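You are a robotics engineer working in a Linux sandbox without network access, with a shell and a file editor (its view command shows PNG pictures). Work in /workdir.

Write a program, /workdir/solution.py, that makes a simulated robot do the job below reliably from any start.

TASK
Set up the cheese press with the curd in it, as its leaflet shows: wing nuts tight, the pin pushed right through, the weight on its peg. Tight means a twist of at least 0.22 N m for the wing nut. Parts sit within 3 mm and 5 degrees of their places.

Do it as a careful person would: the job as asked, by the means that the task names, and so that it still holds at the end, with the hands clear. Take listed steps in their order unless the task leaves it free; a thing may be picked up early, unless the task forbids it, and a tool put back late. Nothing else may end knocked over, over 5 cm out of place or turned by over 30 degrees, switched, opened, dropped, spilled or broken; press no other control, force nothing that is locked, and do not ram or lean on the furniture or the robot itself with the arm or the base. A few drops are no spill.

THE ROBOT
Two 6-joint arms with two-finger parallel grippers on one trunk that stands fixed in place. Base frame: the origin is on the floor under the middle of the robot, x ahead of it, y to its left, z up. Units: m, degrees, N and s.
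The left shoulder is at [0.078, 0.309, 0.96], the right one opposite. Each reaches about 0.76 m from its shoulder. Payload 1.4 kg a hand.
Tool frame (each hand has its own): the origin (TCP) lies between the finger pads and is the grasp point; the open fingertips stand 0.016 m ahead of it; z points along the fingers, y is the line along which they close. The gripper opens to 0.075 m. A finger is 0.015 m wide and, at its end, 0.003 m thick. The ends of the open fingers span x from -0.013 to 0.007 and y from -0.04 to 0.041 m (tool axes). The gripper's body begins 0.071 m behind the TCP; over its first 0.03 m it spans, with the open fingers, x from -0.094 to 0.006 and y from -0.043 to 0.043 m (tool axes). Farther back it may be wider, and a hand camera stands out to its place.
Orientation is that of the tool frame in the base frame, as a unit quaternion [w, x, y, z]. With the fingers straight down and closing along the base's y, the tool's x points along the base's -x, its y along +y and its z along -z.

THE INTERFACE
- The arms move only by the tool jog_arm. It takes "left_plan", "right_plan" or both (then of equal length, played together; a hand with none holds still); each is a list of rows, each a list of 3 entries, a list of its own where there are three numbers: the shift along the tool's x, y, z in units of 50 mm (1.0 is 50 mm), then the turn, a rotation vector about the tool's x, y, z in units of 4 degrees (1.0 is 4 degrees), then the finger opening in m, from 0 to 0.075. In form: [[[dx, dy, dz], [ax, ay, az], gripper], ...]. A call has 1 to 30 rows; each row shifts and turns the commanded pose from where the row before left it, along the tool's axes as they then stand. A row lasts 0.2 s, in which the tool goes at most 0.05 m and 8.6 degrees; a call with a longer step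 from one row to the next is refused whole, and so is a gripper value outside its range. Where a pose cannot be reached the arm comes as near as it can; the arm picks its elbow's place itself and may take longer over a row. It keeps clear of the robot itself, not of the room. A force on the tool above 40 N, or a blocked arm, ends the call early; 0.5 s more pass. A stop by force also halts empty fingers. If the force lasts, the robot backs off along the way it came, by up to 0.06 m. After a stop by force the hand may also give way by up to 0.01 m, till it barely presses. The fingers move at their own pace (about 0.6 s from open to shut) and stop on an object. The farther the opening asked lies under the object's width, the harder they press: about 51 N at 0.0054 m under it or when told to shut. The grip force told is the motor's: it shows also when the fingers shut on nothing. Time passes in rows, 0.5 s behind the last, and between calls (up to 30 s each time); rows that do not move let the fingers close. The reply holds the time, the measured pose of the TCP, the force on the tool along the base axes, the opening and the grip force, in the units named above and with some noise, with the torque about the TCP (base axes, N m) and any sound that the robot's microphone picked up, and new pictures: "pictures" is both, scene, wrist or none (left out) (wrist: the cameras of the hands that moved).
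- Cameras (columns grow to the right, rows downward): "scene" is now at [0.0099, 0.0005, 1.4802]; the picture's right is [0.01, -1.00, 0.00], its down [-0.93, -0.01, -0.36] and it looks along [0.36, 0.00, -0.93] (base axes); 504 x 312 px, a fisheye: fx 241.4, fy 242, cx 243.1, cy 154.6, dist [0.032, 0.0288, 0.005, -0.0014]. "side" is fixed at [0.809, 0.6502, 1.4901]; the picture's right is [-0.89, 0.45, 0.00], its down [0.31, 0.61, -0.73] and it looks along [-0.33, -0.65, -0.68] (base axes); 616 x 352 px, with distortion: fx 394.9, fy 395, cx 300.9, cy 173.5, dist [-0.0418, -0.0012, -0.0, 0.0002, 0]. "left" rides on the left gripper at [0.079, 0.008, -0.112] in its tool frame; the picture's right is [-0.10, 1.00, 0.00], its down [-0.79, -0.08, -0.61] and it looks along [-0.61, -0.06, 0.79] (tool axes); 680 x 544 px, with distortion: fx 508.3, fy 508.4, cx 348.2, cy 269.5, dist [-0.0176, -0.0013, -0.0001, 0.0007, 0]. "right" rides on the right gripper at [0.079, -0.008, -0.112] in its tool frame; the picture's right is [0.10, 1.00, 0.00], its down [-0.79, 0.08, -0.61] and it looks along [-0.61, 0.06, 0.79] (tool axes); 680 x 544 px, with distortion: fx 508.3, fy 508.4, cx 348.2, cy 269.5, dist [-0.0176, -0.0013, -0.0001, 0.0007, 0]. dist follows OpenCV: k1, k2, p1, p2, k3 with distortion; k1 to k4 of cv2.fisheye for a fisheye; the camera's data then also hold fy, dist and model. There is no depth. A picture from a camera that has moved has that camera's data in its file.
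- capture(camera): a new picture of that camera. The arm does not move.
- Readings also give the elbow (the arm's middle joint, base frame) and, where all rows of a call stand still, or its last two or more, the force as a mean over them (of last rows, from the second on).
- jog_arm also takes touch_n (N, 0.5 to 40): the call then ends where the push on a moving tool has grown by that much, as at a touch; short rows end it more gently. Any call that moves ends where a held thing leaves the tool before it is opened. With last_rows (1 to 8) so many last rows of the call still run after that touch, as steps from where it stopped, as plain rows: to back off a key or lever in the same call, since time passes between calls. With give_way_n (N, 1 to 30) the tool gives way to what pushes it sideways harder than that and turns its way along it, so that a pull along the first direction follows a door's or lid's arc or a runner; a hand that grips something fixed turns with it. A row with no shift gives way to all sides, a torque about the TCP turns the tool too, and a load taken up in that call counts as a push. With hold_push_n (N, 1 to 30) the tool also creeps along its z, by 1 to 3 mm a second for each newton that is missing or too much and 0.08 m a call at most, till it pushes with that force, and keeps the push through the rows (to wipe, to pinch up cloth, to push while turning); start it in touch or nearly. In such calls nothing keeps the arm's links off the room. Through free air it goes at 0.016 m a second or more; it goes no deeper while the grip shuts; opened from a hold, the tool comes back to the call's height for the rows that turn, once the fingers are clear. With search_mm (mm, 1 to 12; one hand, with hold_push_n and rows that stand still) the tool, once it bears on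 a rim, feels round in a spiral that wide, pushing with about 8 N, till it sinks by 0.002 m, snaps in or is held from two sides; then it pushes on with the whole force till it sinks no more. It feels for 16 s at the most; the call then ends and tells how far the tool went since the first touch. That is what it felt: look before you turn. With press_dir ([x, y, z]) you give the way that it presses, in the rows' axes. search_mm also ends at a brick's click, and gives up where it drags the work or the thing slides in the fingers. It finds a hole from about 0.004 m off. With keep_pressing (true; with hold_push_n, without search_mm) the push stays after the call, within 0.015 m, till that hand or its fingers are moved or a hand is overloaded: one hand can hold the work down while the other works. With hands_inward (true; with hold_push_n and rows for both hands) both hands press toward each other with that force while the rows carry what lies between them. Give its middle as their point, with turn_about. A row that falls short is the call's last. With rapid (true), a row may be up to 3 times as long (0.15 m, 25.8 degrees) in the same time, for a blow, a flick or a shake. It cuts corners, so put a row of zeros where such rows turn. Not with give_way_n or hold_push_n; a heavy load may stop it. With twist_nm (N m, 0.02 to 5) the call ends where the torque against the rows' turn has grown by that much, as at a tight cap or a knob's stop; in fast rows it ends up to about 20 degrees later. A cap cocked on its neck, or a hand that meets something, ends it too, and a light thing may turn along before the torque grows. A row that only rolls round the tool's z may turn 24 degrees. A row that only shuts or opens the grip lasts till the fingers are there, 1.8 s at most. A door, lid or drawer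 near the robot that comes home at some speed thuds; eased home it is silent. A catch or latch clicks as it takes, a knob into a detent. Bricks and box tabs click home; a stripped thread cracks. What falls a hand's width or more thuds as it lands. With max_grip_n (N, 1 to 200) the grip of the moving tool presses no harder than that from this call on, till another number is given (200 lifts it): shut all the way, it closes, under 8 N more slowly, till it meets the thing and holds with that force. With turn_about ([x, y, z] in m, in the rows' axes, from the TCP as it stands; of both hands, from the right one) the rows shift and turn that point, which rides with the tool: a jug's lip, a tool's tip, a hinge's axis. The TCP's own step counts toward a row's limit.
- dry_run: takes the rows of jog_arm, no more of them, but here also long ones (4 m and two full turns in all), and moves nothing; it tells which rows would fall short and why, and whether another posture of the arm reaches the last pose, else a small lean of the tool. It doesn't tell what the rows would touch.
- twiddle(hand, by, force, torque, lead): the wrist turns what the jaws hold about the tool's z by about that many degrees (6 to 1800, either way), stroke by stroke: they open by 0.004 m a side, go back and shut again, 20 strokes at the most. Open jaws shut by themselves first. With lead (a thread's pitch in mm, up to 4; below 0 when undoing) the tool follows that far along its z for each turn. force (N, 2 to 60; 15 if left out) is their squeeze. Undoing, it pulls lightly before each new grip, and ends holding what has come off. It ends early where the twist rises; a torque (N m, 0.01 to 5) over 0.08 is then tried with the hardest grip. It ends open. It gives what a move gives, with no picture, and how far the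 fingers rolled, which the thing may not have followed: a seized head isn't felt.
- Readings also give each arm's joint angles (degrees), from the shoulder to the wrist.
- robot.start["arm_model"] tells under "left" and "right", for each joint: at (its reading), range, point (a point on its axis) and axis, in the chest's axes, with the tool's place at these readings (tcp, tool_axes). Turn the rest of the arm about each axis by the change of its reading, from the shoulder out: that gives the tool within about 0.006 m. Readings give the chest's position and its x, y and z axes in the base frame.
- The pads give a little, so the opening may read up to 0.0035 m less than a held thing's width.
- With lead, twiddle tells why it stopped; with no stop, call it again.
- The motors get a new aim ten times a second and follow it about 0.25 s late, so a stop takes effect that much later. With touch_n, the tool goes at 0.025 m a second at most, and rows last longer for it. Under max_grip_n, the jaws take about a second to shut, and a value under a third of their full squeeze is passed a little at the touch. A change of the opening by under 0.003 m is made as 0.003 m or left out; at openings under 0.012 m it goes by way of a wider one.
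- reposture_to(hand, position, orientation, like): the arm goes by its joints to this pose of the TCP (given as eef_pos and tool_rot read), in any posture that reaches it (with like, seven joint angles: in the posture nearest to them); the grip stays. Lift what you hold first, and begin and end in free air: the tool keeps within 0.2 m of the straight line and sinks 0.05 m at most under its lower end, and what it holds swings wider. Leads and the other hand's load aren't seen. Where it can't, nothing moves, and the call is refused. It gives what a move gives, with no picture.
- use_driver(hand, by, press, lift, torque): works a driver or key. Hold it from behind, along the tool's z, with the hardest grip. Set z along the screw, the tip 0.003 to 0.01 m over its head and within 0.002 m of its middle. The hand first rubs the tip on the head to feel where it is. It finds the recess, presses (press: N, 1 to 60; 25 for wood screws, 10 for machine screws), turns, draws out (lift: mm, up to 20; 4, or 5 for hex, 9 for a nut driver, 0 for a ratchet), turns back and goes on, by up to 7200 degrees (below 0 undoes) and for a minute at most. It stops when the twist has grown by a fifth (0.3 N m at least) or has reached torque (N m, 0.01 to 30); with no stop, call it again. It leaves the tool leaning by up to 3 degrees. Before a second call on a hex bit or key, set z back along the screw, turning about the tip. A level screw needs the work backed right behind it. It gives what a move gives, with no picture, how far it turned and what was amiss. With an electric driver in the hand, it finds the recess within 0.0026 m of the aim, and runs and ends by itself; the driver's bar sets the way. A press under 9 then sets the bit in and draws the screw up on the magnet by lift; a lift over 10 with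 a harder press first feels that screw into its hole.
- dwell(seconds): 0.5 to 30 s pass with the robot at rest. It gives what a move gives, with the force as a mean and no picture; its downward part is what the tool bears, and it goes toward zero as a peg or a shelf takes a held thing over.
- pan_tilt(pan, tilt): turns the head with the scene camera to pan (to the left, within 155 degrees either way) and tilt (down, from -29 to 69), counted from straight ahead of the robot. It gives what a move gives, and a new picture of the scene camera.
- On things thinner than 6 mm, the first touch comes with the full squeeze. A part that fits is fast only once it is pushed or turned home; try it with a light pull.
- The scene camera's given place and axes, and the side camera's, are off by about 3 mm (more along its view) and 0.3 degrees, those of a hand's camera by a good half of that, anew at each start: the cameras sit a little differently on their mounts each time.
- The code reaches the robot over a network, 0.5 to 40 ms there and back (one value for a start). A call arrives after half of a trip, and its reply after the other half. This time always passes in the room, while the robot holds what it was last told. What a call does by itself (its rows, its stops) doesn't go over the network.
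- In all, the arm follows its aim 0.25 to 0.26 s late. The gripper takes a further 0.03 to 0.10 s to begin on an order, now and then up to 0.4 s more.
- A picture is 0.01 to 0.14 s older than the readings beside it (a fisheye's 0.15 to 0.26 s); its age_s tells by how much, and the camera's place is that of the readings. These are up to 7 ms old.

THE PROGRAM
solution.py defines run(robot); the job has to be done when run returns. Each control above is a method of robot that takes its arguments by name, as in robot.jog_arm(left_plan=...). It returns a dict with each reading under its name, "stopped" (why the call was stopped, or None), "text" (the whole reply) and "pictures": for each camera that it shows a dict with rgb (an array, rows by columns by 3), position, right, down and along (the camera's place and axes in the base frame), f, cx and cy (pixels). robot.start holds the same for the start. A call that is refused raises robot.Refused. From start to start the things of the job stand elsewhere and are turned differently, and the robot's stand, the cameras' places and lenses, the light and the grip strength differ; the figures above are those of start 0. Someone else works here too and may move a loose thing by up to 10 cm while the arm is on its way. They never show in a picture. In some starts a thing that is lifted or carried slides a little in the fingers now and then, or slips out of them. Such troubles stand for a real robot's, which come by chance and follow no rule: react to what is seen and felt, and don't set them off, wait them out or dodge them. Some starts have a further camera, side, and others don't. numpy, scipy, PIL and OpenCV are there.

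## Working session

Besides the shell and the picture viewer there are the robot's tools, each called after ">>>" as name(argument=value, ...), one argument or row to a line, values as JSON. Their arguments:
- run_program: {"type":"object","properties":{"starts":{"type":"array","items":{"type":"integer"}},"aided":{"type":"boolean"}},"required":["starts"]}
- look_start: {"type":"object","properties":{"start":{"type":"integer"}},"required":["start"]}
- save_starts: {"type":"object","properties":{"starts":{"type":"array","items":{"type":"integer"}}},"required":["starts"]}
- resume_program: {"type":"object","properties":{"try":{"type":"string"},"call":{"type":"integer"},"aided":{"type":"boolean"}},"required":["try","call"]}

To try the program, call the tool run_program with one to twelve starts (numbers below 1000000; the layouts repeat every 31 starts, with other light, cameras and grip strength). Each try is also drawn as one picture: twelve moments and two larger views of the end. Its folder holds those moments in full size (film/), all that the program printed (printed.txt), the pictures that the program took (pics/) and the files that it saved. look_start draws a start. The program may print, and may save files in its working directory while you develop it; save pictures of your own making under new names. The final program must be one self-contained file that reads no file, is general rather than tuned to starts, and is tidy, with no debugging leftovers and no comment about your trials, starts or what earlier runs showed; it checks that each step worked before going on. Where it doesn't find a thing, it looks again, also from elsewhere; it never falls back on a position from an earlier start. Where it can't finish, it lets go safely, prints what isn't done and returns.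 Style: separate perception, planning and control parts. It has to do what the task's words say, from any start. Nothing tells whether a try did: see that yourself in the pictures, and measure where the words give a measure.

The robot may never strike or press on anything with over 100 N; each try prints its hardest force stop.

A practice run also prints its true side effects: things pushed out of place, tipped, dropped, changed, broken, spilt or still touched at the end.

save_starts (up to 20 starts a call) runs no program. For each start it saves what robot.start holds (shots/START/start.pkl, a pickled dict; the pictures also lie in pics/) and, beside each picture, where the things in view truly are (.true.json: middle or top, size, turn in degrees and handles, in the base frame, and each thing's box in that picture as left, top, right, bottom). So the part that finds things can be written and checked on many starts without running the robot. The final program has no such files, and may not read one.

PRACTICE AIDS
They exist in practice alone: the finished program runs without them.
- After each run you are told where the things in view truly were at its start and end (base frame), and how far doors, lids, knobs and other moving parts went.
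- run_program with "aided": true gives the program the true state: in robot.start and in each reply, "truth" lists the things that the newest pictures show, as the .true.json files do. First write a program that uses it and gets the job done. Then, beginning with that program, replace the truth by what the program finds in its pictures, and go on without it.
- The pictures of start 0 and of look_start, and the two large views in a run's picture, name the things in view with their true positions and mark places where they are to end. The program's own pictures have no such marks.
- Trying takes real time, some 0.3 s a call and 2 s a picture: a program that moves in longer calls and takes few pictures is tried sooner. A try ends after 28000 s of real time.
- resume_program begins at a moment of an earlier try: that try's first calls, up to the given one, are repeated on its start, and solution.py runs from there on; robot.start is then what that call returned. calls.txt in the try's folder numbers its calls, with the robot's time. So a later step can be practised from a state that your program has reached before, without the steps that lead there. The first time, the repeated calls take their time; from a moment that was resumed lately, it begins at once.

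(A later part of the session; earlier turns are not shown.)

```bash
cd /workdir && cat src/00_head.py src/10_parts.py src/15_chain.py
```

```text
"""Sets up the cheese press as its leaflet shows.

The file has five parts: geometry (shapes of the parts and of the robot), perception (where things
are), planning (how to take and place them), control (moving the arms) and the job itself.
Poses are 4x4 matrices; lengths are metres unless a table of sizes says millimetres.
"""
import itertools

import cv2
import numpy as np
from scipy.spatial import ConvexHull
from scipy.spatial.transform import Rotation

MM = 0.001
DEG = np.pi / 180
X, Y, Z = np.eye(3)
HANDS = ("left", "right")


class Trouble(Exception):
    """A step did not work out."""


# ======================================================================================
# Geometry
# ======================================================================================

def norm(v):
    return np.sqrt(np.sum(np.square(v), axis=-1))


def unit(v):
    return np.asarray(v) / np.maximum(norm(v), 1e-12)[..., None]


def rotation(vector):
    vector = np.asarray(vector, float)
    return Rotation.from_rotvec(vector.reshape(-1, 3)).as_matrix().reshape(vector.shape + (3,))


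def rotation_vector(matrix):
    return Rotation.from_matrix(matrix[..., :3, :3]).as_rotvec()


def pose_of(matrix=np.eye(3), place=(0, 0, 0)):
    matrix, place = np.asarray(matrix, float), np.asarray(place, float)
    out = np.zeros(np.broadcast_shapes(matrix.shape[:-2], place.shape[:-1]) + (4, 4))
    out[..., :3, :3], out[..., :3, 3], out[..., 3, 3] = matrix, place, 1
    return out


def shift(vector):
    return pose_of(place=vector)


def turn(vector, about=(0, 0, 0)):
    matrix, about = rotation(vector), np.asarray(about, float)
    return pose_of(matrix, about - (matrix @ about[..., None])[..., 0])


def inverse(pose):
    back = np.swapaxes(pose[..., :3, :3], -1, -2)
    return pose_of(back, -(back @ pose[..., :3, 3:])[..., 0])


def spin(pose, vectors):
    return vectors @ np.swapaxes(pose[..., :3, :3], -1, -2)


def carry(pose, points):
    points = np.asarray(points, float)
    return spin(pose, points) + (pose[..., None, :3, 3] if points.ndim > 1 else pose[..., :3, 3])


def angle_between(a, b):
    return np.arccos(np.clip(np.sum(unit(a) * unit(b), axis=-1), -1, 1))


def align(a, b):
    """The least rotation vector that turns direction a into direction b."""
    return unit(np.cross(a, b)) * angle_between(a, b)[..., None]


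def spaced(low, high, step):
    """Middles of the equal pieces, about step long, from low to high."""
    count = max(1, int(round(abs(high - low) / step)))
    return low + (high - low) * (np.arange(count) + 0.5) / count


def thinned(points, step):
    return points[np.unique(np.round(points / step), axis=0, return_index=True)[1]]


def grid(*axes):
    return np.array(list(itertools.product(*axes)), float)


class Hull:
    """A convex solid, given by its corners and the radius of its edges in millimetres."""

    def __init__(self, corners, stuff=None, soft=0.3):
        self.corners, self.stuff, self.soft = np.array(corners, float) * MM, stuff, soft * MM
        self.hull = ConvexHull(self.corners)
        self.planes = np.unique(self.hull.equations.round(7), axis=0)

    def distance(self, points):
        beyond = points @ self.planes[:, :3].T + self.planes[:, 3]
        return beyond.max(axis=-1)

    def crossed(self, start, ray, grow):
        """Whether the stretches from start to start + ray pass through the solid."""
        room = grow - (start @ self.planes[:, :3].T + self.planes[:, 3])
        rate = ray @ self.planes[:, :3].T + 1e-12
        reach = room / rate
        return np.where(rate < 0, reach, 0).max(axis=1) < np.where(rate > 0, reach, 1).min(axis=1).clip(max=1)

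    def edges(self, step):
        """Rows of point, tangent and the normals of the two faces that meet there."""
        hull, rows = self.hull, []
        for i, corners in enumerate(hull.simplices):
            for k, j in enumerate(hull.neighbors[i]):
                first, second = hull.equations[i, :3], hull.equations[j, :3]
                if i < j and first @ second < 0.999:
                    a, b = self.corners[np.delete(corners, k)]
                    rows += [[a + (b - a) * t, unit(b - a), first, second] for t in spaced(0, 1, step / norm(b - a))]
        return rows

    def stations(self, step):
        return []

    def skin(self, step):
        """Rows of point and normal, spread over the faces."""
        rows = []
        for plane in self.planes:
            normal = plane[:3]
            face = self.corners[np.abs(self.corners @ normal + plane[3]) < 1e-6]
            u = unit(np.cross(normal, Z if abs(normal[2]) < 0.9 else X))
            v = np.cross(normal, u)
            flat = grid(*(spaced((face @ w).min(), (face @ w).max(), step) for w in (u, v)))
            points = flat @ [u, v] - plane[3] * normal
            rows += [[p, normal] for p in points[self.distance(points) < 1e-6]]
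        return rows


class Tube:
    """A round solid with an optional bore, in millimetres, from low to high along its axis."""

    def __init__(self, diameter, low, high, stuff=None, bore=0, at=(0, 0, 0), axis=Z, soft=0.3):
        self.radius, self.bore, self.low, self.high = diameter / 2 * MM, bore / 2 * MM, low * MM, high * MM
        self.at, self.axis, self.stuff, self.soft = np.array(at, float) * MM, axis, stuff, soft * MM
        rim = self.spokes(self.radius, self.radius / 2) * self.radius
        self.corners = np.vstack([self.at + rim + axis * h for h in (self.low, self.high)])

    def spokes(self, radius, step):
        angles = spaced(0, 2 * np.pi, min(step / radius, 30 * DEG))[:, None]
        return np.cos(angles) * np.roll(self.axis, 1) + np.sin(angles) * np.roll(self.axis, 2)

    def distance(self, points):
        points = points - self.at
        height = points @ self.axis
        out = np.sqrt(np.maximum(np.sum(points * points, axis=-1) - height * height, 0))
        across = np.maximum(out - self.radius, self.bore - out) if self.bore else out - self.radius
        along = np.maximum(self.low - height, height - self.high)
        return np.where((across > 0) & (along > 0), np.hypot(across, along), np.maximum(across, along))

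    def crossed(self, start, ray, grow):
        start = start - self.at
        height, climb = start @ self.axis, ray @ self.axis + 1e-12
        ends = np.array([self.low - grow - height, self.high + grow - height]) / climb
        first, last = ends.min(axis=0).clip(min=0), ends.max(axis=0).clip(max=1)
        start, ray = start - height[:, None] * self.axis, ray - climb[:, None] * self.axis
        nearest = np.clip(-np.sum(start * ray, axis=1) / (np.sum(ray * ray, axis=1) + 1e-12), first, last)
        out = [norm(start + ray * t[:, None]) for t in (first, nearest, last)]
        hollow = np.maximum(out[0], out[2]) < self.bore - grow if self.bore else False
        return (first < last) & (out[1] < self.radius + grow) & ~np.asarray(hollow)

    def circles(self, radius, facing, step):
        return [[self.at + spoke * radius + self.axis * height, np.cross(self.axis, spoke), self.axis * side,
                 spoke * facing]
                for height, side in ((self.low, -1), (self.high, 1)) for spoke in self.spokes(radius, step)]

    def edges(self, step):
        return self.circles(self.radius, 1, step) + (self.circles(self.bore, -1, step) if self.bore else [])

    def stations(self, step):
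        """Rows of a point on the axis, the axis and the signed radius, for the two outlines."""
        return [np.r_[self.at + self.axis * h, self.axis, self.radius * side]
                for h in spaced(self.low + self.soft, self.high - self.soft, step) for side in (1, -1)]

    def skin(self, step):
        rows = [[self.at + spoke * radius + self.axis * h, spoke * facing]
                for radius, facing in ((self.radius, 1), (self.bore, -1)) if radius > step * (facing < 0)
                for h in spaced(self.low, self.high, step) for spoke in self.spokes(radius, step)]
        return rows + [[self.at + spoke * radius + self.axis * height, self.axis * side]
                       for height, side in ((self.low, -1), (self.high, 1))
                       for radius in spaced(self.bore, self.radius, step) for spoke in self.spokes(radius, step)]


def box(x, y, z, stuff=None, soft=0.3):
    return Hull(grid(x, y, z), stuff, soft)


def both(half):
    return -half, half


class Shape:
    """Solids and the holes through them, with the edges and surface points that pictures show."""

    def __init__(self, solids, holes=(), step=4):
        self.solids, self.step, step = solids, step * MM, step * MM
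        self.corners = np.vstack([s.corners for s in solids])
        self.bounds = np.array([self.corners.min(axis=0), self.corners.max(axis=0)])
        self.middle = self.bounds.mean(axis=0)
        self.reach = norm(self.corners - self.middle).max()
        edges = [(row, s.soft) for s in solids for row in s.edges(step)]
        edges += [(row[:3] + row[2:3], 0) for hole in holes for row in hole.circles(hole.radius, -1, step / 2)]
        rows, softs = np.array([row for row, _ in edges]), np.array([soft for _, soft in edges])
        bare = self.distance(rows[:, 0] + 0.3 * MM * (rows[:, 2] + rows[:, 3])) > -0.1 * MM
        self.edges, self.softs = rows[bare], softs[bare]
        self.stations = np.array([row for s in solids for row in s.stations(step)]).reshape(-1, 7)
        skin = [(row, s.stuff) for s in solids for row in s.skin(1.5 * step)]
        rows, stuffs = np.array([row for row, _ in skin]), np.array([stuff for _, stuff in skin])
        bare = self.distance(rows[:, 0] + MM * rows[:, 1]) > 0.5 * MM
        for hole in holes:
            bare &= hole.distance(rows[:, 0]) > MM
        self.skin, self.stuffs = rows[bare], stuffs[bare]
        self.points = np.vstack([self.edges[:, 0], self.skin[:, 0]])
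        self.sparse = thinned(self.points, 12 * MM)

    def distance(self, points):
        return np.min([s.distance(points) for s in self.solids], axis=0)

    def crossed(self, start, ray, grow):
        t = np.clip(np.sum((self.middle - start) * ray, axis=1) / np.sum(ray * ray, axis=1), 0, 1)
        near = norm(start + ray * t[:, None] - self.middle) < self.reach + grow
        if near.any():
            near[near] = np.any([s.crossed(start[near], ray[near], grow) for s in self.solids], axis=0)
        return near


# ---- The parts. Sizes in millimetres; z is up as a part sits in the press. ----

TABLE_TOP = 0.74
DECK = 27
PRESS_AXIS = -36
ROD_SPAN = 88
RODS = (PRESS_AXIS - ROD_SPAN, PRESS_AXIS + ROD_SPAN)
ROD_TOP = 155
PIVOT = (-35, 50.4)
LEVER_HOLE = (-103, 11)
LEVER_PEG = 105


def wing(side):
    outline = ((7, 3.5), (18.3, 12), (18.3, 16.5), (14.5, 17.8), (7, 10.5))
    return Hull([(side * x, y, z) for x, z in outline for y in both(1.7)], "brass")


SHAPES = {
    "board": Shape([box(both(160), both(130), (0, 10), "green", soft=2)], step=10),
    "holder": Shape([box(both(15), both(15), (0, 16), "pale")], [Tube(15, 0, 16)], step=3),
    "base": Shape([box(both(150), both(65), (0, DECK), "pale", soft=3)]
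                  + [Tube(8, DECK, ROD_TOP, at=(x, 0, 0), soft=1) for x in RODS]
                  + [Tube(7.6, DECK - 3, DECK + 7, "red", at=(PRESS_AXIS + x, y, 0), soft=3)
                     for x, y in grid(both(38.8), both(38.8))], step=5),
    "dish": Shape([Tube(100, 0, 18, "steel", bore=95), Tube(95, 0, 3, "steel"), Tube(73, 3, 8, "steel", bore=69)],
                  step=6),
    "mould": Shape([Tube(67, 0, 52, "white", bore=59.8), Tube(60, 0, 4)], step=5),
    "curd": Shape([Tube(54, 0, 40, "cream", soft=3)]),
    "follower": Shape([Tube(58, 0, 12, "red", soft=0.8), Tube(28, 12, 26, "red", soft=0.8)]),
    "pillar": Shape([Tube(26, 0, 92, "red", bore=9.2)], step=3),
    "bridge": Shape([box(both(104), both(19), (0, 16), "pale")]
                    + [box((PIVOT[0] - 11, PIVOT[0] + 11), (7.6 * s, 15.5 * s), (16, 61), "pale") for s in (1, -1)],
                    [Tube(d, 0, 16, at=(x, 0, 0)) for x, d in ((-ROD_SPAN, 9), (0, 14.8), (ROD_SPAN, 9))]
                    + [Tube(6.4, *ends, at=(PIVOT[0], 0, PIVOT[1]), axis=Y) for ends in ((-15.5, -7.6), (7.6, 15.5))]),
    "nut": Shape([Tube(17, 0, 11, "brass", bore=8.2), wing(1), wing(-1)], step=2),
    "plunger": Shape([Tube(13.8, 0, 48), Tube(22, 48, 58, "steel", soft=3)], step=2.5),
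    "lever": Shape([box(both(115), both(7), (0, 22), "red"), Tube(7, 22, 38, "steel", at=(LEVER_PEG, 0, 0))],
                   [Tube(6.4, -7, 7, at=(LEVER_HOLE[0], 0, LEVER_HOLE[1]), axis=Y)]),
    "pin": Shape([Hull([(9.3 * np.cos(a), 9.3 * np.sin(a), z) for a in np.arange(6) * 60 * DEG for z in (0, 18)],
                       "brass"), Tube(6, -37, 0, "brass")], step=2.5),
    "weight": Shape([Tube(44, 0, 28, "dark", bore=9)], step=3),
}


# ---- The hand, in its tool frame. ----

WIDE_OPEN = 0.075
FINGERTIP = 0.016


def finger(side):
    """A finger whose pad lies in the plane y = 0."""
    cuts = ((16, -3, 0, 2.5), (-14, -31, 0.5, 6.5), (-58, -80, 2.5, 24.6))
    rings = [grid((back, 7.5), (side * inner, side * outer), [z]) for z, back, inner, outer in cuts]
    return Shape([Hull(np.vstack(pair)) for pair in zip(rings, rings[1:])], step=5)


FINGERS = {side: finger(side) for side in (1, -1)}
PALM = Shape([box((-95, 7), both(43), (-86, -58)), Tube(58, -185, -86, at=(-44, 0, 0)),
              box((-15, 70), both(12), (-116, -104)), box((61, 97), both(26), (-128, -91))], step=8)


def hand_bodies(tool, gap):
    return [(PALM, tool)] + [(FINGERS[side], tool @ shift(Y * side * gap / 2)) for side in FINGERS]


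def tool_axes(yaw, pitch, lean=0):
    """Fingers down, then leaned to the left, swung ahead by pitch and turned about the vertical."""
    yaw, pitch, lean = (np.asarray(angle, float)[..., None] for angle in (yaw, pitch, lean))
    return rotation(yaw * Z) @ rotation(-pitch * Y) @ rotation(lean * X) @ np.diag([-1.0, 1, -1])


class Chain:
    """Kinematics of one arm: a swivel, three parallel joints, a sideways joint and a roll."""

    JOINTS = [0, 1, 3, 4, 5, 6]

    def __init__(self, start, hand):
        model, chest = start["arm_model"][hand], np.array(start["chest position"])
        self.rest = np.array(model["at"])[self.JOINTS] * DEG
        self.limits = np.array(model["range"])[self.JOINTS] * DEG
        self.points = np.array(model["point"])[self.JOINTS] + chest
        self.axes = unit(np.array(model["axis"])[self.JOINTS])
        self.rest_pose = pose_of(Rotation.from_matrix(np.array(model["tool_axes"]).T).as_matrix(), model["tcp"] + chest)
        self.foot = self.points[0]
        wrist = self.points[4] + self.axes[4] * ((self.points[5] - self.points[4]) @ self.axes[4])
        self.wrist_in_tool = carry(inverse(self.rest_pose), wrist)
        self.outward = np.cross(self.axes[1], Z)
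        self.bends = np.array([self.flat(p, self.outward) for p in (*self.points[1:4], wrist)])

    def flat(self, point, outward):
        """A point of the arm's plane as a complex number: outward + i * up."""
        return np.sum((point - self.foot) * outward, axis=-1) + 1j * point[..., 2]

    def links(self, joints):
        """How each link has moved from its rest pose."""
        moves = turn(self.axes * (joints - self.rest)[..., None], self.points)
        for i in range(1, 6):
            moves[..., i, :, :] = moves[..., i - 1, :, :] @ moves[..., i, :, :]
        return moves

    def tool(self, joints):
        return self.links(joints)[..., 5, :, :] @ self.rest_pose

    def screws(self, joints):
        """Columns of the tool's twist (shift at the origin, turn) for each joint."""
        links = self.links(joints)
        axes, points = (links[:, :3, :3] @ self.axes[..., None])[..., 0], carry(links, self.points[:, None])[:, 0]
        return np.hstack([np.cross(points, axes), axes]).T

    def solve(self, poses):
        """Joint angles for tool poses, elbow up; NaN where out of reach. Limits are not applied."""
        def signed(a, b, axis):
            return np.arctan2(np.sum(np.cross(a, b) * axis, axis=-1), np.sum(a * b, axis=-1))

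        wrist = carry(poses, self.wrist_in_tool)
        outward = unit((wrist - self.foot) * [1, 1, 0])
        swivel = signed(self.outward, outward, self.axes[0])
        left = rotation(-swivel[..., None] * self.axes[0]) @ poses[..., :3, :3] @ self.rest_pose[:3, :3].T
        roll_axis, pitch_axis, side_axis = left @ self.axes[5], self.axes[3], self.axes[4]
        side = angle_between(roll_axis, pitch_axis) - angle_between(self.axes[5], pitch_axis)
        side = side * np.sign(np.cross(pitch_axis, self.axes[5]) @ side_axis)
        sideways = rotation(side[..., None] * side_axis)
        pitch = signed(np.cross(pitch_axis, sideways @ self.axes[5]), np.cross(pitch_axis, roll_axis), pitch_axis)
        rolled = np.swapaxes(rotation(pitch[..., None] * pitch_axis) @ sideways, -1, -2) @ left
        roll = signed(side_axis, rolled @ side_axis, self.axes[5])
        upper, fore, last = np.diff(self.bends)
        span = self.flat(wrist, outward) - last * np.exp(-1j * pitch) - self.bends[0]
        cosine = (abs(upper) ** 2 + abs(span) ** 2 - abs(fore) ** 2) / (2 * abs(upper) * abs(span))
        elbow = abs(upper) * np.exp(1j * (np.angle(span) + np.arccos(np.clip(cosine, -1, 1))))
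        first, second = np.angle(upper / elbow), np.angle(fore / (span - elbow))
        joints = self.rest + np.stack([swivel, first, second - first, pitch - second, side, roll], axis=-1)
        joints = (joints + np.pi) % (2 * np.pi) - np.pi
        return np.where((np.abs(cosine) < 1)[..., None], joints, np.nan)

    def balls(self, joints):
        """Centres and radii of balls that cover the forearm and the wrist."""
        elbow, pitch = self.points[2:4]
        wrist = carry(self.rest_pose, self.wrist_in_tool)
        cover = [(2, elbow + (pitch - elbow) * t, 0.045) for t in np.linspace(0, 1, 6)]
        cover += [(3, wrist + self.axes[4] * 0.06, 0.045), (3, (wrist + pitch) / 2 + self.axes[4] * 0.04, 0.04)]
        links = self.links(joints)
        centres = [carry(links[..., link, :, :], centre) for link, centre, _ in cover]
        return np.stack(centres, axis=-2), np.array([radius for _, _, radius in cover])

    def spare(self, joints):
        """The least angle left to a joint's end; the elbow stays bent."""
        room = np.minimum(joints - self.limits[:, 0], self.limits[:, 1] - joints).min(axis=-1)
        return np.nan_to_num(np.minimum(room, joints[..., 2] - 24 * DEG), nan=-np.pi)
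```

```bash
cd /workdir && cat src/20_frames.py src/22_view.py src/50_space.py
```

```text
# ======================================================================================
# Perception
# ======================================================================================

def spread_of(shift_mm, turn_deg):
    return np.r_[np.broadcast_to(shift_mm, 3) * MM, np.broadcast_to(turn_deg, 3) * DEG]


class Error:
    """Small unknown corrections, and how large they are expected to be."""

    def __init__(self, spread):
        self.spread, self.value = np.array(spread, float), np.zeros(len(spread))


class Frame:
    """A pose in a parent's axes, known up to an error about a pivot.

    The parent is None (the room), another Frame, a Posture, or the name of the hand that holds it.
    """

    def __init__(self, guess, spread, parent=None, pivot=(0, 0, 0)):
        self.assume(guess, spread, parent, pivot)

    def assume(self, guess, spread, parent=None, pivot=(0, 0, 0)):
        self.guess, self.error, self.parent, self.pivot = guess, Error(spread), parent, np.array(pivot, float)

    def local(self):
        value = self.error.value
        return shift(value[:3]) @ turn(value[3:], carry(self.guess, self.pivot)) @ self.guess

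    def carrier(self, postures):
        return postures[self.parent] if self.parent in HANDS else self.parent

    def pose(self, postures=None):
        parent = self.carrier(postures)
        return parent.pose(postures) @ self.local() if parent else self.local()

    def levers(self, postures):
        """For each error on the way to the room, the twist that it gives this frame."""
        parent = self.carrier(postures)
        axes = parent.pose(postures)[:3, :3] if parent else np.eye(3)
        pivot = carry(self.pose(postures), self.pivot)
        own = np.block([[axes, np.cross(pivot, axes.T).T], [np.zeros((3, 3)), axes]])
        return [(self.error, own)] + (parent.levers(postures) if parent else [])


class Thing(Frame):
    def __init__(self, kind, guess, spread, parent=None):
        self.kind, self.shape = kind, SHAPES[kind]
        super().__init__(guess, spread, parent, self.shape.middle)

    def assume(self, guess, spread, parent=None, pivot=None):
        super().assume(guess, spread, parent, self.shape.middle if pivot is None else pivot)

    def middle(self, postures=None):
        return carry(self.pose(postures), self.shape.middle)


class Limb:
    """How an arm's true joint angles and its camera's mount differ from what is read."""

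    PLAY = np.array([0.2, 0.05, 0.05, 0.2, 0.3, 0.4]) * DEG
    SAG = np.array([0, 0, 0, 0.47, 0.8, 0]) * DEG
    SLACK = np.array([0, 0, 0, 0.6, 0, 0]) * DEG

    def __init__(self, start, hand):
        self.hand, self.chain = hand, Chain(start, hand)
        self.offsets = Error(np.array([1.5, 0.6, 0.6, 2.5, 2.5, 2.5]) * DEG)
        mount = inverse(read_tool(start, hand)) @ read_camera(start["pictures"][hand])
        self.camera = Frame(mount, spread_of(2, 0.2), hand)

    def bend(self, joints, heading):
        """True minus read angles: fixed offsets, gear play behind the last motion, and sag."""
        centre = carry(self.chain.tool(joints), [-0.04, 0, -0.14])
        load = self.chain.screws(joints).T @ np.r_[-12 * Z, np.cross(centre, -12 * Z)]
        return self.offsets.value - self.PLAY * heading + self.SAG * load + self.SLACK * np.tanh(load / 0.1)


class Posture:
    """An arm as it stood at one reading."""

    def __init__(self, limb, joints, heading, gap):
        self.limb, self.read, self.gap = limb, joints, gap
        self.strain = limb.bend(joints, heading) - limb.offsets.value
        self.error = Error(np.array([0.12, 0.08, 0.08, 0.25, 0.25, 0.3]) * DEG)
        self.known = None, None

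    def joints(self):
        return self.read + self.strain + self.limb.offsets.value + self.error.value

    def pose(self, postures=None):
        joints = self.joints()
        if not np.array_equal(joints, self.known[0]):
            self.known = joints, self.limb.chain.tool(joints)
        return self.known[1]

    def levers(self, postures):
        screws = self.limb.chain.screws(self.joints())
        return [(self.error, screws), (self.limb.offsets, screws)]

    def bodies(self):
        return hand_bodies(self.pose(), self.gap)


def read_tool(reading, hand):
    w, x, y, z = reading[hand + "_tool_rot"]
    return pose_of(Rotation.from_quat([x, y, z, w]).as_matrix(), reading[hand + "_eef_pos"])


def read_camera(picture):
    axes = np.array([picture["right"], picture["down"], picture["along"]]).T
    return pose_of(Rotation.from_matrix(axes).as_matrix(), picture["position"])


class Lens:
    def __init__(self, picture):
        self.size = np.array(picture["rgb"].shape[1::-1])
        self.focal = np.array([picture["f"], picture.get("fy", picture["f"])])
        self.centre = np.array([picture["cx"], picture["cy"]])
        self.dist, self.fisheye = np.array(picture.get("dist", np.zeros(5))), picture.get("model") == "fisheye"

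    def project(self, points):
        """Pixels of points given in the camera's axes."""
        depth = np.maximum(points[..., 2], MM)
        x, y, k = points[..., 0] / depth, points[..., 1] / depth, self.dist.tolist()
        square = x * x + y * y
        if self.fisheye:
            radius = np.sqrt(square) + 1e-9
            angle = np.arctan(radius)
            square = angle * angle
            scale = angle / radius * (1 + square * (k[0] + square * (k[1] + square * (k[2] + square * k[3]))))
            u, v = x * scale, y * scale
        else:
            square = np.minimum(square, 2)
            scale = 1 + square * (k[0] + square * (k[1] + square * k[4])) + 2 * k[2] * y + 2 * k[3] * x
            u, v = x * scale + k[3] * square, y * scale + k[2] * square
        return np.stack([u, v], axis=-1) * self.focal + self.centre

    def shows(self, pixels, border=3):
        return np.all((pixels > border) & (pixels < self.size - 1 - border), axis=-1)

    def covered(self, bodies, grow):
        """Mask of what these bodies, posed in the camera's axes, cover."""
        mask = np.zeros(self.size[::-1], np.uint8)
        for corners in (carry(pose, solid.corners) for shape, pose in bodies for solid in shape.solids):
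            if corners[:, 2].min() > 0.02:
                cv2.fillConvexPoly(mask, cv2.convexHull(self.project(corners).round().astype(np.int32)), 1)
        return cv2.dilate(mask, np.ones((2 * grow + 1,) * 2, np.uint8))


def sample(image, pixels, method=cv2.INTER_LINEAR):
    rows = np.asarray(pixels, np.float32).reshape(-1, pixels.shape[-2], 2)
    return cv2.remap(image, rows, None, method).reshape(pixels.shape[:-1] + image.shape[2:])


class Outline:
    """The edges of a posed shape that face an eye.

    corners lie on the sharp solid, points on its rounded edges; out is nought except on the rim.
    """

    def __init__(self, shape, pose, eye):
        eye = carry(inverse(pose), eye)
        corners, tangents, first, second = shape.edges.transpose(1, 0, 2)
        facing = [np.sum(normal * (eye - corners), axis=1) > 0 for normal in (first, second)]
        rim, keep, mean = (facing[0] ^ facing[1])[:, None], facing[0] | facing[1], first + second
        out = unit(np.cross(tangents, eye - corners))
        out *= np.sign(np.sum(out * mean, axis=1))[:, None]
        core = mean / (1 + np.sum(first * second, axis=1))[:, None]
        points = corners + shape.softs[:, None] * (np.where(rim, out, unit(mean)) - core)
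        trust = np.where(rim[:, 0], 1, 1 / (1 + (shape.softs / MM) ** 2))

        centres, axes, radii = shape.stations[:, :3], shape.stations[:, 3:6], shape.stations[:, 6:]
        sideways = np.cross(axes, eye - centres)
        sine = np.minimum(np.abs(radii) / np.maximum(norm(sideways)[:, None], 1e-6), 1)
        sideways, seen = unit(sideways), sine[:, 0] < 1
        spokes = np.sign(radii) * sideways * np.sqrt(1 - sine ** 2) + np.cross(sideways, axes) * sine
        flanks = (centres + spokes * np.abs(radii))[seen]

        self.corners, self.points = (carry(pose, np.vstack([p[keep], flanks])) for p in (corners, points))
        self.tangents = spin(pose, np.vstack([tangents[keep], axes[seen]]))
        self.out = spin(pose, np.vstack([(out * rim)[keep], spokes[seen]]))
        self.trust = np.r_[trust[keep], np.ones(len(flanks))]


def in_sight(points, eye, bodies, grow):
    clear, rays = np.ones(len(points), bool), eye - points - 0.045 * unit(eye - points)
    for shape, pose in bodies:
        back = inverse(pose)
        clear &= ~shape.crossed(carry(back, points), spin(back, rays), grow)
    return clear


class View:
    """A picture, the camera that took it and the arms as they stood."""

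    FAINT = 0.018

    def __init__(self, picture, camera, postures):
        self.lens, self.camera, self.postures = Lens(picture), camera, dict(postures)
        self.rgb = np.asarray(picture["rgb"])
        tone = cv2.GaussianBlur(np.log(self.rgb.astype(np.float32) + 25), (0, 0), 0.6)
        tone = tone @ np.float32([[0.4, 1.0, 0.35], [0.45, -1.0, 0.35], [0.15, 0, -0.7]])
        dx, dy = (cv2.Scharr(tone, cv2.CV_32F, *order) / 32 for order in ((1, 0), (0, 1)))
        xx, xy, yy = np.sum(dx * dx, axis=2), np.sum(dx * dy, axis=2), np.sum(dy * dy, axis=2)
        self.slopes = np.dstack([xx + yy, xx - yy, 2 * xy])

    def pose(self):
        return self.camera.pose(self.postures)

    def project(self, points):
        return self.lens.project(carry(inverse(self.pose()), points))

    def unhidden(self, points, things, held_by=None):
        """Which points neither a thing nor a hand covers."""
        eye = self.pose()[:3, 3]
        clear = in_sight(points, eye, [(t.shape, t.pose(self.postures)) for t in things], -0.4 * MM)
        for hand, posture in self.postures.items():
            clear &= in_sight(points, eye, posture.bodies(), (0.3 if hand == held_by else 2) * MM)
        return clear

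    def edges_of(self, thing, things):
        """The thing's visible edge points with their pixels, normals in the picture and weights."""
        line = Outline(thing.shape, thing.pose(self.postures), self.pose()[:3, 3])
        pixels = self.project(line.points)
        keep = self.lens.shows(pixels)
        keep[keep] = self.unhidden(line.corners[keep], {thing, *things}, thing.parent)
        along = self.project(line.points[keep] + line.tangents[keep] * thing.shape.step) - pixels[keep]
        weights = line.trust[keep] * np.minimum(1, norm(along) / 6)
        return line.points[keep], pixels[keep], unit(along[:, ::-1] * [1, -1]), weights

    def edges_near(self, pixels, normals, reach):
        """Offsets and clearness of the four best edges across each normal."""
        steps = np.arange(-reach - 1, reach + 2)
        slopes = sample(self.slopes, pixels[:, None] + steps[:, None] * normals[:, None], cv2.INTER_CUBIC)
        doubled = np.c_[normals[:, 0] ** 2 - normals[:, 1] ** 2, 2 * normals[:, 0] * normals[:, 1]]
        across = np.sum(slopes[..., 1:] * doubled[:, None], axis=2)
        power = np.sqrt(np.maximum(slopes[..., 0] + across, 0) / 2)
        before, here, after = power[:, :-2], power[:, 1:-1], power[:, 2:]
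        aligned = np.clip(2.5 * across / (np.abs(slopes[..., 0]) + 1e-9) - 1.2, 0, 1)[:, 1:-1]
        clear = here ** 2 / (here ** 2 + self.FAINT ** 2) * aligned * ((here > before) & (here >= after))
        offsets = steps[1:-1] + np.clip((after - before) / (2 * (2 * here - before - after) + 1e-9), -0.5, 0.5)
        best = np.argsort(-clear, axis=1)[:, :4]
        return np.take_along_axis(offsets, best, 1), np.take_along_axis(clear, best, 1)


class Match:
    """The edges of one thing in one view, with the picture's edges near them."""

    def __init__(self, view, thing, things, reach):
        self.view, self.thing = view, thing
        self.points, pixels, normals, self.weights = view.edges_of(thing, things)
        if self.weights.sum() < 6:
            return
        self.offsets, self.clear = view.edges_near(pixels, normals, reach)
        moved = view.project(self.points + 0.1 * MM * np.eye(3)[:, None]) - pixels
        slope = np.sum(moved * normals, axis=2).T / (0.1 * MM)
        self.rows = np.hstack([slope, np.cross(self.points, slope)])

    def pull(self, moved, width):
        """Where each edge point is drawn to, and how surely."""
        near = self.clear * np.exp(-0.5 * ((self.offsets - moved[:, None]) / width) ** 2)
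        total = near.sum(axis=1)
        return np.sum(near * self.offsets, axis=1) / (total + 1e-9), total / (total + 0.15)

    def support(self):
        return np.average(np.max(self.clear * np.exp(-0.5 * (self.offsets / 1.3) ** 2), axis=1), weights=self.weights)


def matches_of(views, seen, things, reach):
    matches = [Match(view, thing, things, reach) for view in views for thing in seen]
    return [match for match in matches if match.weights.sum() >= 6]


def adjust(views, seen, free, things=(), reaches=(8, 4, 3)):
    """Changes the free errors till the edges of the seen things lie on those in the views."""
    ends = np.cumsum([len(error.value) for error in free])
    slots = {error: slice(end - len(error.value), end) for error, end in zip(free, ends)}
    stiffness = np.concatenate([error.spread for error in free]) ** -2
    for reach in reaches:
        matches, rows = matches_of(views, seen, things, reach), []
        for match in matches:
            twist = np.zeros((6, ends[-1]))
            for sign, frame in ((1, match.thing), (-1, match.view.camera)):
                for error, lever in frame.levers(match.view.postures):
                    if error in slots:
                        twist[:, slots[error]] += sign * lever
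            rows.append(twist)
        value, step = np.concatenate([error.value for error in free]), np.zeros(ends[-1])
        for width in np.geomspace(reach / 2, max(0.8, reach / 5), 6):
            normal, drive = np.diag(stiffness), -stiffness * value
            for match, twist in zip(matches, rows):
                target, sure = match.pull(match.rows @ (twist @ step), width)
                weights = match.weights * sure * min(1, 80 / match.weights.sum()) / max(1, width / 2) ** 2
                weighted = match.rows.T * weights
                normal += twist.T @ (weighted @ match.rows) @ twist
                drive += twist.T @ (weighted @ target)
            step = np.linalg.solve(normal, drive)
        for error in free:
            error.value = error.value + step[slots[error]]
    return np.linalg.inv(normal)


# ======================================================================================
# Planning
# ======================================================================================

class Space:
    """The room as one arm has to keep clear of it."""

    FAR = 0.04

    def __init__(self, scene, hand, postures, without=()):
        self.scene, self.limb = scene, postures[hand].limb
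        self.chain = self.limb.chain
        other = postures[HANDS[hand == "left"]]
        self.other_balls = other.limb.chain.balls(other.joints())
        self.bodies = other.bodies() + [(t.shape, t.pose(postures)) for t in scene.things
                                        if t.parent != hand and t not in without]

    def distance(self, points):
        """How far the points are from everything, up to FAR."""
        flat = points.reshape(-1, 3)
        gaps = np.minimum(self.scene.room_distance(flat), self.FAR)
        low, high = flat.min(axis=0) - self.FAR, flat.max(axis=0) + self.FAR
        for shape, pose in self.bodies:
            corners = carry(pose, shape.corners)
            first, last = corners.min(axis=0), corners.max(axis=0)
            if np.all(first < high) and np.all(last > low):
                near = np.flatnonzero(np.all((flat > first - self.FAR) & (flat < last + self.FAR), axis=1))
                gaps[near] = np.minimum(gaps[near], shape.distance(carry(inverse(pose), flat[near])))
        return gaps.reshape(points.shape[:-1])

    def arm_room(self, joints):
        """Room round the forearm and wrist; the other arm is given a wide berth."""
        centres, radii = self.chain.balls(joints)
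        tools = self.chain.tool(joints)
        outer = np.concatenate([centres, carry(tools, np.array([[0, 0, 0], [-0.05, 0, -0.08], [0.07, 0, -0.11]]))], -2)
        apart = norm(outer[..., None, :] - self.other_balls[0]).min(axis=(-1, -2)) - 0.11
        beside = np.min(self.scene.room_distance(centres) - radii, axis=-1)
        return np.minimum(apart, beside)

    def room(self, joints, probes):
        """The least gap at each posture; probes are points of the hand and its load in the tool frame."""
        gaps = self.distance(carry(self.chain.tool(joints), probes)).min(axis=-1)
        return np.minimum(gaps, self.arm_room(joints))

    def sweep(self, first, last):
        """Postures about a centimetre apart on the straight line between two."""
        travel = np.abs(last - first) @ [0.5, 0.5, 0.4, 0.25, 0.2, 0.13]
        return np.linspace(first, last, int(travel / 0.015) + 2)

    def route(self, first, last, probes, margin=0.018):
        """Postures to pass on a free way between two, or None."""
        ends = self.chain.tool(np.array([first, last]))
        spare = self.room(np.array([first, last]), probes) - 2 * MM

        def free(stops):
            path = np.vstack([self.sweep(a, b) for a, b in zip(stops, stops[1:])])
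            tools = self.chain.tool(path)
            away = norm(tools[:, None, :3, 3] - ends[:, :3, 3])
            return np.all(self.room(path, probes) > np.minimum(margin, np.min(spare + 0.2 * away, axis=1)))

        def raised(joints, tool):
            """The posture itself, and ones with the hand higher up and drawn in."""
            inward = unit((self.chain.foot - tool[:3, 3]) * [1, 1, 0])
            moves = [shift(Z * up + inward * back) @ turn(np.cross(Z, inward) * swing * DEG, tool[:3, 3]) @ tool
                     for up, back, swing in ((0.05, 0, 0), (0.1, 0.03, 0), (0.1, 0, 20), (0.17, 0.06, 15),
                                             (0.24, 0.08, 30))]
            higher = self.chain.solve(np.array(moves))
            return [[]] + [[q] for q in higher[self.chain.spare(higher) > 2 * DEG]]

        ways = [[first, *up, *down, last] for up in raised(first, ends[0]) for down in raised(last, ends[1])]
        ways.sort(key=lambda stops: sum(len(self.sweep(a, b)) for a, b in zip(stops, stops[1:])))
        hubs = [np.r_[q[0], np.array([15, 75, 55, 90]) * DEG, q[5]] for q in (first, last)]
        ways += [[first, *up, *hubs, *down, last]
                 for up in raised(first, ends[0])[:3] for down in raised(last, ends[1])[:3]]
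        return next((stops[1:] for stops in ways if free(stops)), None)


def hand_probes(gap, load=None, fine=False):
    """Points on the hand, and on the thing that it holds, in the tool frame."""
    bodies = hand_bodies(np.eye(4), gap) + ([load] if load else [])
    return np.vstack([carry(pose, shape.points if fine and shape is not PALM else shape.sparse)
                      for shape, pose in bodies])


def effort(first, last):
    return np.abs(last - first) @ [1, 1, 1, 0.7, 0.7, 0.5]


def aimed_postures(limb, targets, distances, rng, pixel_ray=(0, -0.2, 1)):
    """Reachable postures whose hand camera looks at the targets from these distances."""
    count, chain = len(targets), limb.chain
    bearing = np.arctan2(*(targets - chain.foot)[:, 1::-1].T)
    yaw, pitch, lean = rng.uniform([-110, -30, -35], [110, 45, 35], (count, 3)).T * DEG
    axes = tool_axes(bearing + yaw, pitch, lean)
    mount = limb.camera.local()
    offsets = mount[:3, 3] + distances[:, None] * (mount[:3, :3] @ unit(pixel_ray))
    joints = chain.solve(pose_of(axes, targets - (axes @ offsets[..., None])[..., 0]))
    radius = norm((chain.tool(np.nan_to_num(joints))[:, :3, 3] - chain.foot)[:, :2])
    return joints[(chain.spare(joints) > 7 * DEG) & (radius > 0.25) & (np.abs(joints[:, 0]) < 75 * DEG)]


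def sight(limb, lens, joints, points):
    """How well the open hand's camera shows each point from each posture, 0 to 1, and from where."""
    tools = limb.chain.tool(joints)
    cameras = tools @ limb.camera.local()
    local = carry(inverse(cameras), points)
    pixels = lens.project(local)
    mask = lens.covered([(shape, inverse(limb.camera.local()) @ pose)
                         for shape, pose in hand_bodies(np.eye(4), WIDE_OPEN)], 12)
    shown = lens.shows(pixels, 25) & (sample(mask, pixels, cv2.INTER_NEAREST) == 0)
    return shown * np.minimum(1, (0.33 / norm(local)) ** 2), unit(cameras[:, None, :3, 3] - points)


def survey_postures(space, lens, cells, start, count, rng):
    """Postures whose pictures together show the cells, from more than one side."""
    targets = cells[rng.integers(len(cells), size=4000)]
    joints = aimed_postures(space.limb, targets, rng.uniform(0.3, 0.48, len(targets)), rng)[:500]
    joints = joints[space.room(joints, hand_probes(WIDE_OPEN)) > 0.025]
    quality, ways = sight(space.limb, lens, joints, cells)
    quality = quality * np.clip(1.5 * ways[..., 2], 0, 1)
    chosen, want = [], np.ones(quality.shape)
    for _ in range(count):
        best = np.argmax(np.sum(quality * want, axis=1))
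        alike = np.exp(-(angle_between(ways, ways[best]) / (20 * DEG)) ** 2)
        want *= 1 - np.sqrt(quality[best]) * (0.6 + 0.35 * alike)
        chosen.append(joints[best])
    ordered = [start]
    while chosen:
        ordered.append(chosen.pop(int(np.argmin(effort(ordered[-1], np.array(chosen))))))
    return ordered[1:]
```

```bash
cd /workdir && cat dev/viz.py dev/plot.py dev/fake.py build.sh tmp/truth.py; cat > tmp/ctl1.py <<'E'
import sys, pickle; sys.path[:0]=['../dev','..']
from lib import *
np.set_printoptions(precision=2, suppress=True, linewidth=160)
for s in (5,16):
    start,out,pics = pickle.load(open(f'../runs/012_start{s}/ctl.pkl','rb'))
    ch = Chain(start,'left')
    for tag,c,r in out[:2]: print(tag,(r-c)/DEG)
    tags=[]
    for tag,_,_ in out[2:]:
        if tag not in tags: tags.append(tag)
    for t in tags:
        d=np.array([(r-c)/DEG for tag,c,r in out if tag==t])
        p=np.array([(ch.tool(r)[:3,3]-ch.tool(c)[:3,3])/MM for tag,c,r in out if tag==t])
        print(t,'mean',d.mean(0),'sd',d.std(0),'mm',p.mean(0),p.std(0))
E
cd tmp && python3 ctl1.py
```

```text
from lib import *
import pickle
np.set_printoptions(suppress=True,precision=2,linewidth=170)
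def overlay(view,seen,things=(),centre=None,half=None,size=400,flip=True,label='',dots=True,hand=False):
    """crop around 3D centre (half in m) or whole picture"""
    img=view.rgb[...,::-1]
    if centre is None:
        s=size/img.shape[1]; uv=np.array([img.shape[1]/2,img.shape[0]/2]); H=int(img.shape[0]*s)
    else:
        uv=view.project(np.array([centre]))[0]; r=half*view.lens.focal[0]/norm(view.pose()[:3,3]-centre); s=size/(2*r); H=size
    f=-1 if flip and not view.lens.fisheye else 1
    A=np.array([[f*s,0,size/2-f*s*uv[0]],[0,f*s,H/2-f*s*uv[1]]])
    im=cv2.warpAffine(np.ascontiguousarray(img),A,(size,H),flags=cv2.INTER_CUBIC)
    def dot(px,c):
        for p in px@A[:,:2].T+A[:,2]: cv2.circle(im,(int(p[0]*16),int(p[1]*16)),16,c,-1,cv2.LINE_AA,4)
    if dots:
      for t in seen:
        P,px,n,_=view.edges_of(t,things)
        if not len(P): continue
        o,c=view.edges_near(px,n,3); good=np.max(c*(np.abs(o)<1),axis=1)>0.2
        dot(px[good],(255,60,0)); dot(px[~good],(255,0,255))
    if hand:
        for p in view.postures.values():
            for sh,T in p.bodies():
                P=Outline(sh,T,view.pose()[:3,3]).points; dot(view.project(P).clip(-1e3,2e3),(0,255,255))
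    cv2.putText(im,label,(3,15),0,0.5,(0,255,255),1)
    return im
def sheet(ims,n,path='/workdir/tmp/a.png'):
    h=max(i.shape[0] for i in ims); w=max(i.shape[1] for i in ims)
    ims=[cv2.copyMakeBorder(i,0,h-i.shape[0],0,w-i.shape[1],0) for i in ims]
    while len(ims)%n: ims.append(ims[0]*0)
    cv2.imwrite(path,np.vstack([np.hstack(ims[i:i+n]) for i in range(0,len(ims),n)]))
KIND={'cheese press base':'base','whey dish':'dish','cheese mould':'mould','cheese curd':'curd','round follower':'follower','press pillar':'pillar','press bridge':'bridge','press plunger':'plunger','press lever':'lever','pivot pin':'pin','iron weight':'weight','wing nut':'nut','lever board':'board','curd board':'board'}
import numpy as np, cv2
COL=[(200,0,0),(0,140,0),(0,0,220),(0,140,200),(160,0,160),(120,120,0),(0,0,0)]
def plot(series,title='',w=520,h=260,lines=True):
    im=np.full((h,w,3),255,np.uint8)
    X=np.concatenate([np.asarray(s[0],float) for s in series]); Y=np.concatenate([np.asarray(s[1],float) for s in series])
    x0,x1,y0,y1=X.min(),X.max()+1e-9,Y.min(),Y.max()+1e-9
    f=lambda x,y:(int(40+(x-x0)/(x1-x0)*(w-50)),int(h-20-(y-y0)/(y1-y0)*(h-40)))
    def ticks(a,b):
        st=10**np.floor(np.log10((b-a)/2.5)); st*= 1 if (b-a)/st<8 else 2 if (b-a)/st<16 else 5
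        return np.arange(np.ceil(a/st)*st,b,st)
    for y in ticks(y0,y1): cv2.line(im,f(x0,y),f(x1,y),(225,225,225)); cv2.putText(im,'%.3g'%round(y,6),(0,f(x0,y)[1]+4),0,0.35,0)
    for x in ticks(x0,x1): cv2.line(im,f(x,y0),f(x,y1),(235,235,235)); cv2.putText(im,'%.4g'%round(x,6),(f(x,y0)[0]-8,h-5),0,0.35,0)
    for i,s in enumerate(series):
        P=[f(x,y) for x,y in zip(s[0],s[1])]
        if lines: cv2.polylines(im,[np.array(P)],False,COL[i%7],1,cv2.LINE_AA)
        for p in P: cv2.circle(im,p,2,COL[i%7],-1)
    cv2.putText(im,title,(45,13),0,0.45,0)
    return im
"""kinematic stand-in for the robot: catches bugs before a real run"""
import pickle,sys,numpy as np
sys.path.insert(0,'/workdir/dev'); import lib as L
from scipy.spatial.transform import Rotation
class Fake:
    class Refused(Exception): pass
    def __init__(s,n):
        s.start=pickle.load(open(f'/workdir/shots/{n}/start.pkl','rb')); s.r={k:v for k,v in s.start.items() if k!='pictures'}; s.r['text']=''; s.r['stopped']=None
        s.c={h:L.Chain(s.start,h) for h in L.HANDS}; s.T={h:L.read_tool(s.start,h) for h in L.HANDS}; s.q={h:s.c[h].solve(s.T[h]) for h in L.HANDS}
    def jog_arm(s,left_plan=None,right_plan=None,**k):
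        for h,rows in(('left',left_plan),('right',right_plan)):
            if not rows: continue
            assert len(rows)<=30
            for d,w,g in rows:
                assert np.linalg.norm(d)<=1.0 and np.linalg.norm(w)*4<=(8.6 if np.hypot(w[0],w[1])>1e-9 else 24) and 0<=g<=0.075
                s.T[h]=s.T[h]@L.pose_of(L.rotation(np.array(w)*4*L.DEG),np.array(d)*0.05); c=s.c[h].solve(s.T[h]); assert np.isfinite(c).all()
                p=np.array([0.45,1.4,1.2,1.1,0.8,0.95])*L.DEG; s.q[h]=np.clip(s.q[h],c-p,c+p); s.r['t']+=0.2
            T=s.c[h].tool(s.q[h]); x,y,z,w=Rotation.from_matrix(T[:3,:3]).as_quat()
            s.r.update({h+'_eef_pos':T[:3,3],h+'_tool_rot':[w,x,y,z],h+'_joint angles':np.insert(s.q[h]/L.DEG,2,0),h+'_finger_gap':g})
        s.r['t']+=0.5
        return dict(s.r)
    def capture(s,camera): return dict(pictures=s.start['pictures'])
    def pan_tilt(s,**k): return dict(s.r)
    dwell=pan_tilt
#!/bin/bash
# usage: build.sh [extra files...]  -> solution.py (src + extras); lib.py is src only
cd /workdir; cat src/*.py > dev/lib.py; cat src/*.py "$@" > solution.py
import json,glob,sys
def load(s):
    out={}
    for c in ['scene','side','left','right']:
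        try: t=json.load(open(f'shots/{s}/pics/000_{c}.true.json'))['things']
        except: continue
        for x in t:
            k=(x['name'],tuple(x['centre']))
            out.setdefault(k,x)
    return list(out.values())
if __name__=='__main__':
  for s in map(int,sys.argv[1:]):
    print('--',s)
    for x in load(s):
        print(' ',x['name'],x['centre'],x['size'],x['yaw'],x['tilt'],x['foot_top_z'],{k:v for k,v in x.items() if k not in('name','centre','size','yaw','tilt','foot_top_z','box')})
before [0.01 0.34 0.21 0.01 0.14 0.09]
after [-0.27 -0.22  0.99 -0.64 -0.17 -0.06]
(0, (2, 10, 2, 0.5)) mean [-0.28 -0.03  0.26 -0.31 -0.16 -0.14] sd [0.03 0.09 0.23 0.15 0.09 0.08] mm [ 0.88  1.35 -0.9 ] [0.72 0.41 0.59]
(0, (1.5, 6, 2, 0.6)) mean [-0.25 -0.17  0.44 -0.35 -0.18 -0.07] sd [0.04 0.11 0.12 0.15 0.18 0.03] mm [ 0.18  1.33 -0.84] [0.52 0.18 0.89]
(0, (3, 10, 1, 1)) mean [-0.27 -0.51  0.84 -0.51 -0.14 -0.12] sd [0.08 0.11 0.19 0.1  0.14 0.06] mm [-0.56  2.07 -0.37] [0.43 0.59 0.92]
(0, (2, 8, 1, 0.8)) mean [-0.3   0.25  0.4  -0.39 -0.27  0.02] sd [0.16 0.22 0.19 0.23 0.3  0.23] mm [ 0.47  1.2  -3.43] [1.31 1.03 2.08]
(0, (4, 16, 1, 0.8)) mean [-0.22 -0.09  0.48 -0.57 -0.05 -0.03] sd [0.08 0.25 0.14 0.14 0.05 0.07] mm [ 0.97  1.14 -1.47] [0.82 0.28 1.33]
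(1, (2, 10, 2, 0.5)) mean [-0.21 -0.26  0.64 -0.49 -0.05  0.  ] sd [0.04 0.17 0.21 0.13 0.08 0.08] mm [ 1.03  1.58 -0.63] [0.2  0.62 1.61]
(1, (1.5, 6, 2, 0.6)) mean [-0.22 -0.24  0.72 -0.57 -0.07 -0.  ] sd [0.05 0.24 0.23 0.1  0.2  0.09] mm [ 1.07  1.57 -1.15] [0.78 0.49 2.28]
(1, (3, 10, 1, 1)) mean [-0.17 -0.04  0.95 -0.72  0.13  0.11] sd [0.08 0.28 0.24 0.14 0.12 0.14] mm [ 0.86  1.68 -4.08] [0.52 0.52 2.48]
(1, (2, 8, 1, 0.8)) mean [-0.21 -0.43  0.88 -0.59 -0.1   0.17] sd [0.19 0.44 0.29 0.09 0.26 0.21] mm [ 0.55  1.5  -0.36] [1.32 1.61 5.12]
(1, (4, 16, 1, 0.8)) mean [-0.22 -0.18  0.59 -0.42  0.01 -0.12] sd [0.04 0.25 0.36 0.17 0.1  0.08] mm [ 1.1   1.95 -1.17] [0.33 0.48 1.22]
before [ 0.06  0.54  0.23 -0.1   0.11  0.03]
after [-0.05  0.11  0.03  0.02 -0.03 -0.09]
(0, (2, 10, 2, 0.5)) mean [ 0.01  0.13  0.39 -0.07  0.03  0.05] sd [0.06 0.13 0.12 0.08 0.08 0.09] mm [-1.27  0.63 -2.71] [0.55 0.55 0.74]
(0, (1.5, 6, 2, 0.6)) mean [-0.    0.21  0.58 -0.18 -0.02  0.03] sd [0.08 0.24 0.22 0.22 0.07 0.1 ] mm [-1.63  0.75 -4.04] [0.64 0.34 1.1 ]
(0, (3, 10, 1, 1)) mean [-0.   -0.23  0.76 -0.27 -0.05  0.  ] sd [0.07 0.14 0.24 0.18 0.08 0.06] mm [-2.    0.89 -1.94] [0.34 0.6  0.55]
(0, (2, 8, 1, 0.8)) mean [-0.05  0.54  0.22  0.07 -0.08  0.2 ] sd [0.11 0.26 0.33 0.25 0.15 0.19] mm [-1.19  0.61 -4.68] [1.2  1.14 3.12]
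(0, (4, 16, 1, 0.8)) mean [ 0.01  0.25  0.4  -0.12  0.    0.14] sd [0.04 0.22 0.19 0.15 0.11 0.07] mm [-1.23  0.42 -3.51] [0.31 0.28 1.51]
(1, (2, 10, 2, 0.5)) mean [-0.    0.38  0.43 -0.09 -0.01  0.08] sd [0.07 0.34 0.45 0.25 0.03 0.08] mm [-1.    0.68 -5.89] [0.63 0.74 2.71]
(1, (1.5, 6, 2, 0.6)) mean [-0.05  0.28  0.31 -0.04 -0.07  0.02] sd [0.09 0.21 0.46 0.21 0.06 0.09] mm [-0.65  0.72 -4.27] [0.49 0.91 3.42]
(1, (3, 10, 1, 1)) mean [-0.05  0.27  1.13 -0.51 -0.05  0.04] sd [0.1  0.3  0.31 0.23 0.1  0.11] mm [-1.34  1.35 -8.21] [0.67 0.74 1.91]
(1, (2, 8, 1, 0.8)) mean [ 0.    0.14  0.43 -0.05 -0.18  0.09] sd [0.11 0.42 0.35 0.25 0.16 0.15] mm [-1.32  0.25 -3.73] [1.31 1.15 5.25]
(1, (4, 16, 1, 0.8)) mean [-0.02 -0.03  0.46 -0.26 -0.04 -0.03] sd [0.05 0.22 0.23 0.19 0.08 0.1 ] mm [-0.3   0.35 -2.02] [0.78 0.81 2.04]
```

```bash
cd /workdir && cat > tmp/ctl2.py <<'E'
import sys, pickle; sys.path[:0]=['../dev','..']
from viz import *
from plot import plot
ims=[]
for s in (5,16):
    start,out,pics = pickle.load(open(f'../runs/012_start{s}/ctl.pkl','rb'))
    limb = Limb(start,'left'); ch=limb.chain; mount=limb.camera.local()
    for j in (0,3,4,5,2):
        P=[p for p in pics if p[0]==j]
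        ref=P[0]; g0=cv2.cvtColor(np.asarray(ref[2]['rgb']),cv2.COLOR_RGB2GRAY)
        lens=Lens(ref[2]); m=255-255*lens.covered([(sh,inverse(mount)@T) for sh,T in hand_bodies(np.eye(4),WIDE_OPEN)],25); m[420:]=0
        f0=cv2.goodFeaturesToTrack(g0,150,0.02,8,mask=m)
        C0=read_camera(ref[2])
        uv=(f0[:,0]-lens.centre)/lens.focal; ray=spin(C0,np.c_[uv,np.ones(len(uv))]); X3=C0[:3,3]+ray*((0.77-C0[2,3])/ray[:,2])[:,None]
        xs=[];ys=[];cs=[]
        for _,cmd,pic,st in P:
            g=cv2.cvtColor(np.asarray(pic['rgb']),cv2.COLOR_RGB2GRAY)
            f1,ok,_=cv2.calcOpticalFlowPyrLK(g0,g,f0,None,winSize=(15,15),maxLevel=3)
            q=ch.solve(read_camera(pic)@inverse(mount)); q0=ch.solve(C0@inverse(mount))
            pr=lambda q: lens.project(carry(inverse(ch.tool(q)@mount),X3))
            res=(f1[:,0]-f0[:,0])-(pr(q)-pr(q0))
            J=np.stack([(pr(q+np.eye(6)[k]*0.1*DEG)-pr(q))/0.1 for k in range(6)],-1)
            cols=[j]+[k for k in (3,4,5) if k!=j and not (j==2 and k==3) and not (j==0 and k==4)]
            w=ok[:,0].astype(float)
            for it in range(8):
                A=(J[...,cols]*w[:,None,None]).reshape(-1,len(cols)); x=np.linalg.lstsq(A,(res*w[:,None]).ravel(),rcond=None)[0]
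                e=norm(res-J[...,cols]@x); w=ok[:,0]/(1+(e/0.4)**2)
            xs.append((q-q0)[j]/DEG); ys.append(x[0]); cs.append((cmd-ref[1])[j]/DEG)
        cs=np.array(cs);xs=np.array(xs);ys=np.array(ys)
        ims.append(plot([(cs,xs),(cs,xs+ys),(cs,ys)],f's{s} j{j+1}: read(b) true(g) diff(r) vs cmd',w=400,h=260))
sheet(ims,5)
E
cd tmp && python3 ctl2.py
```

```text
(no output)
```

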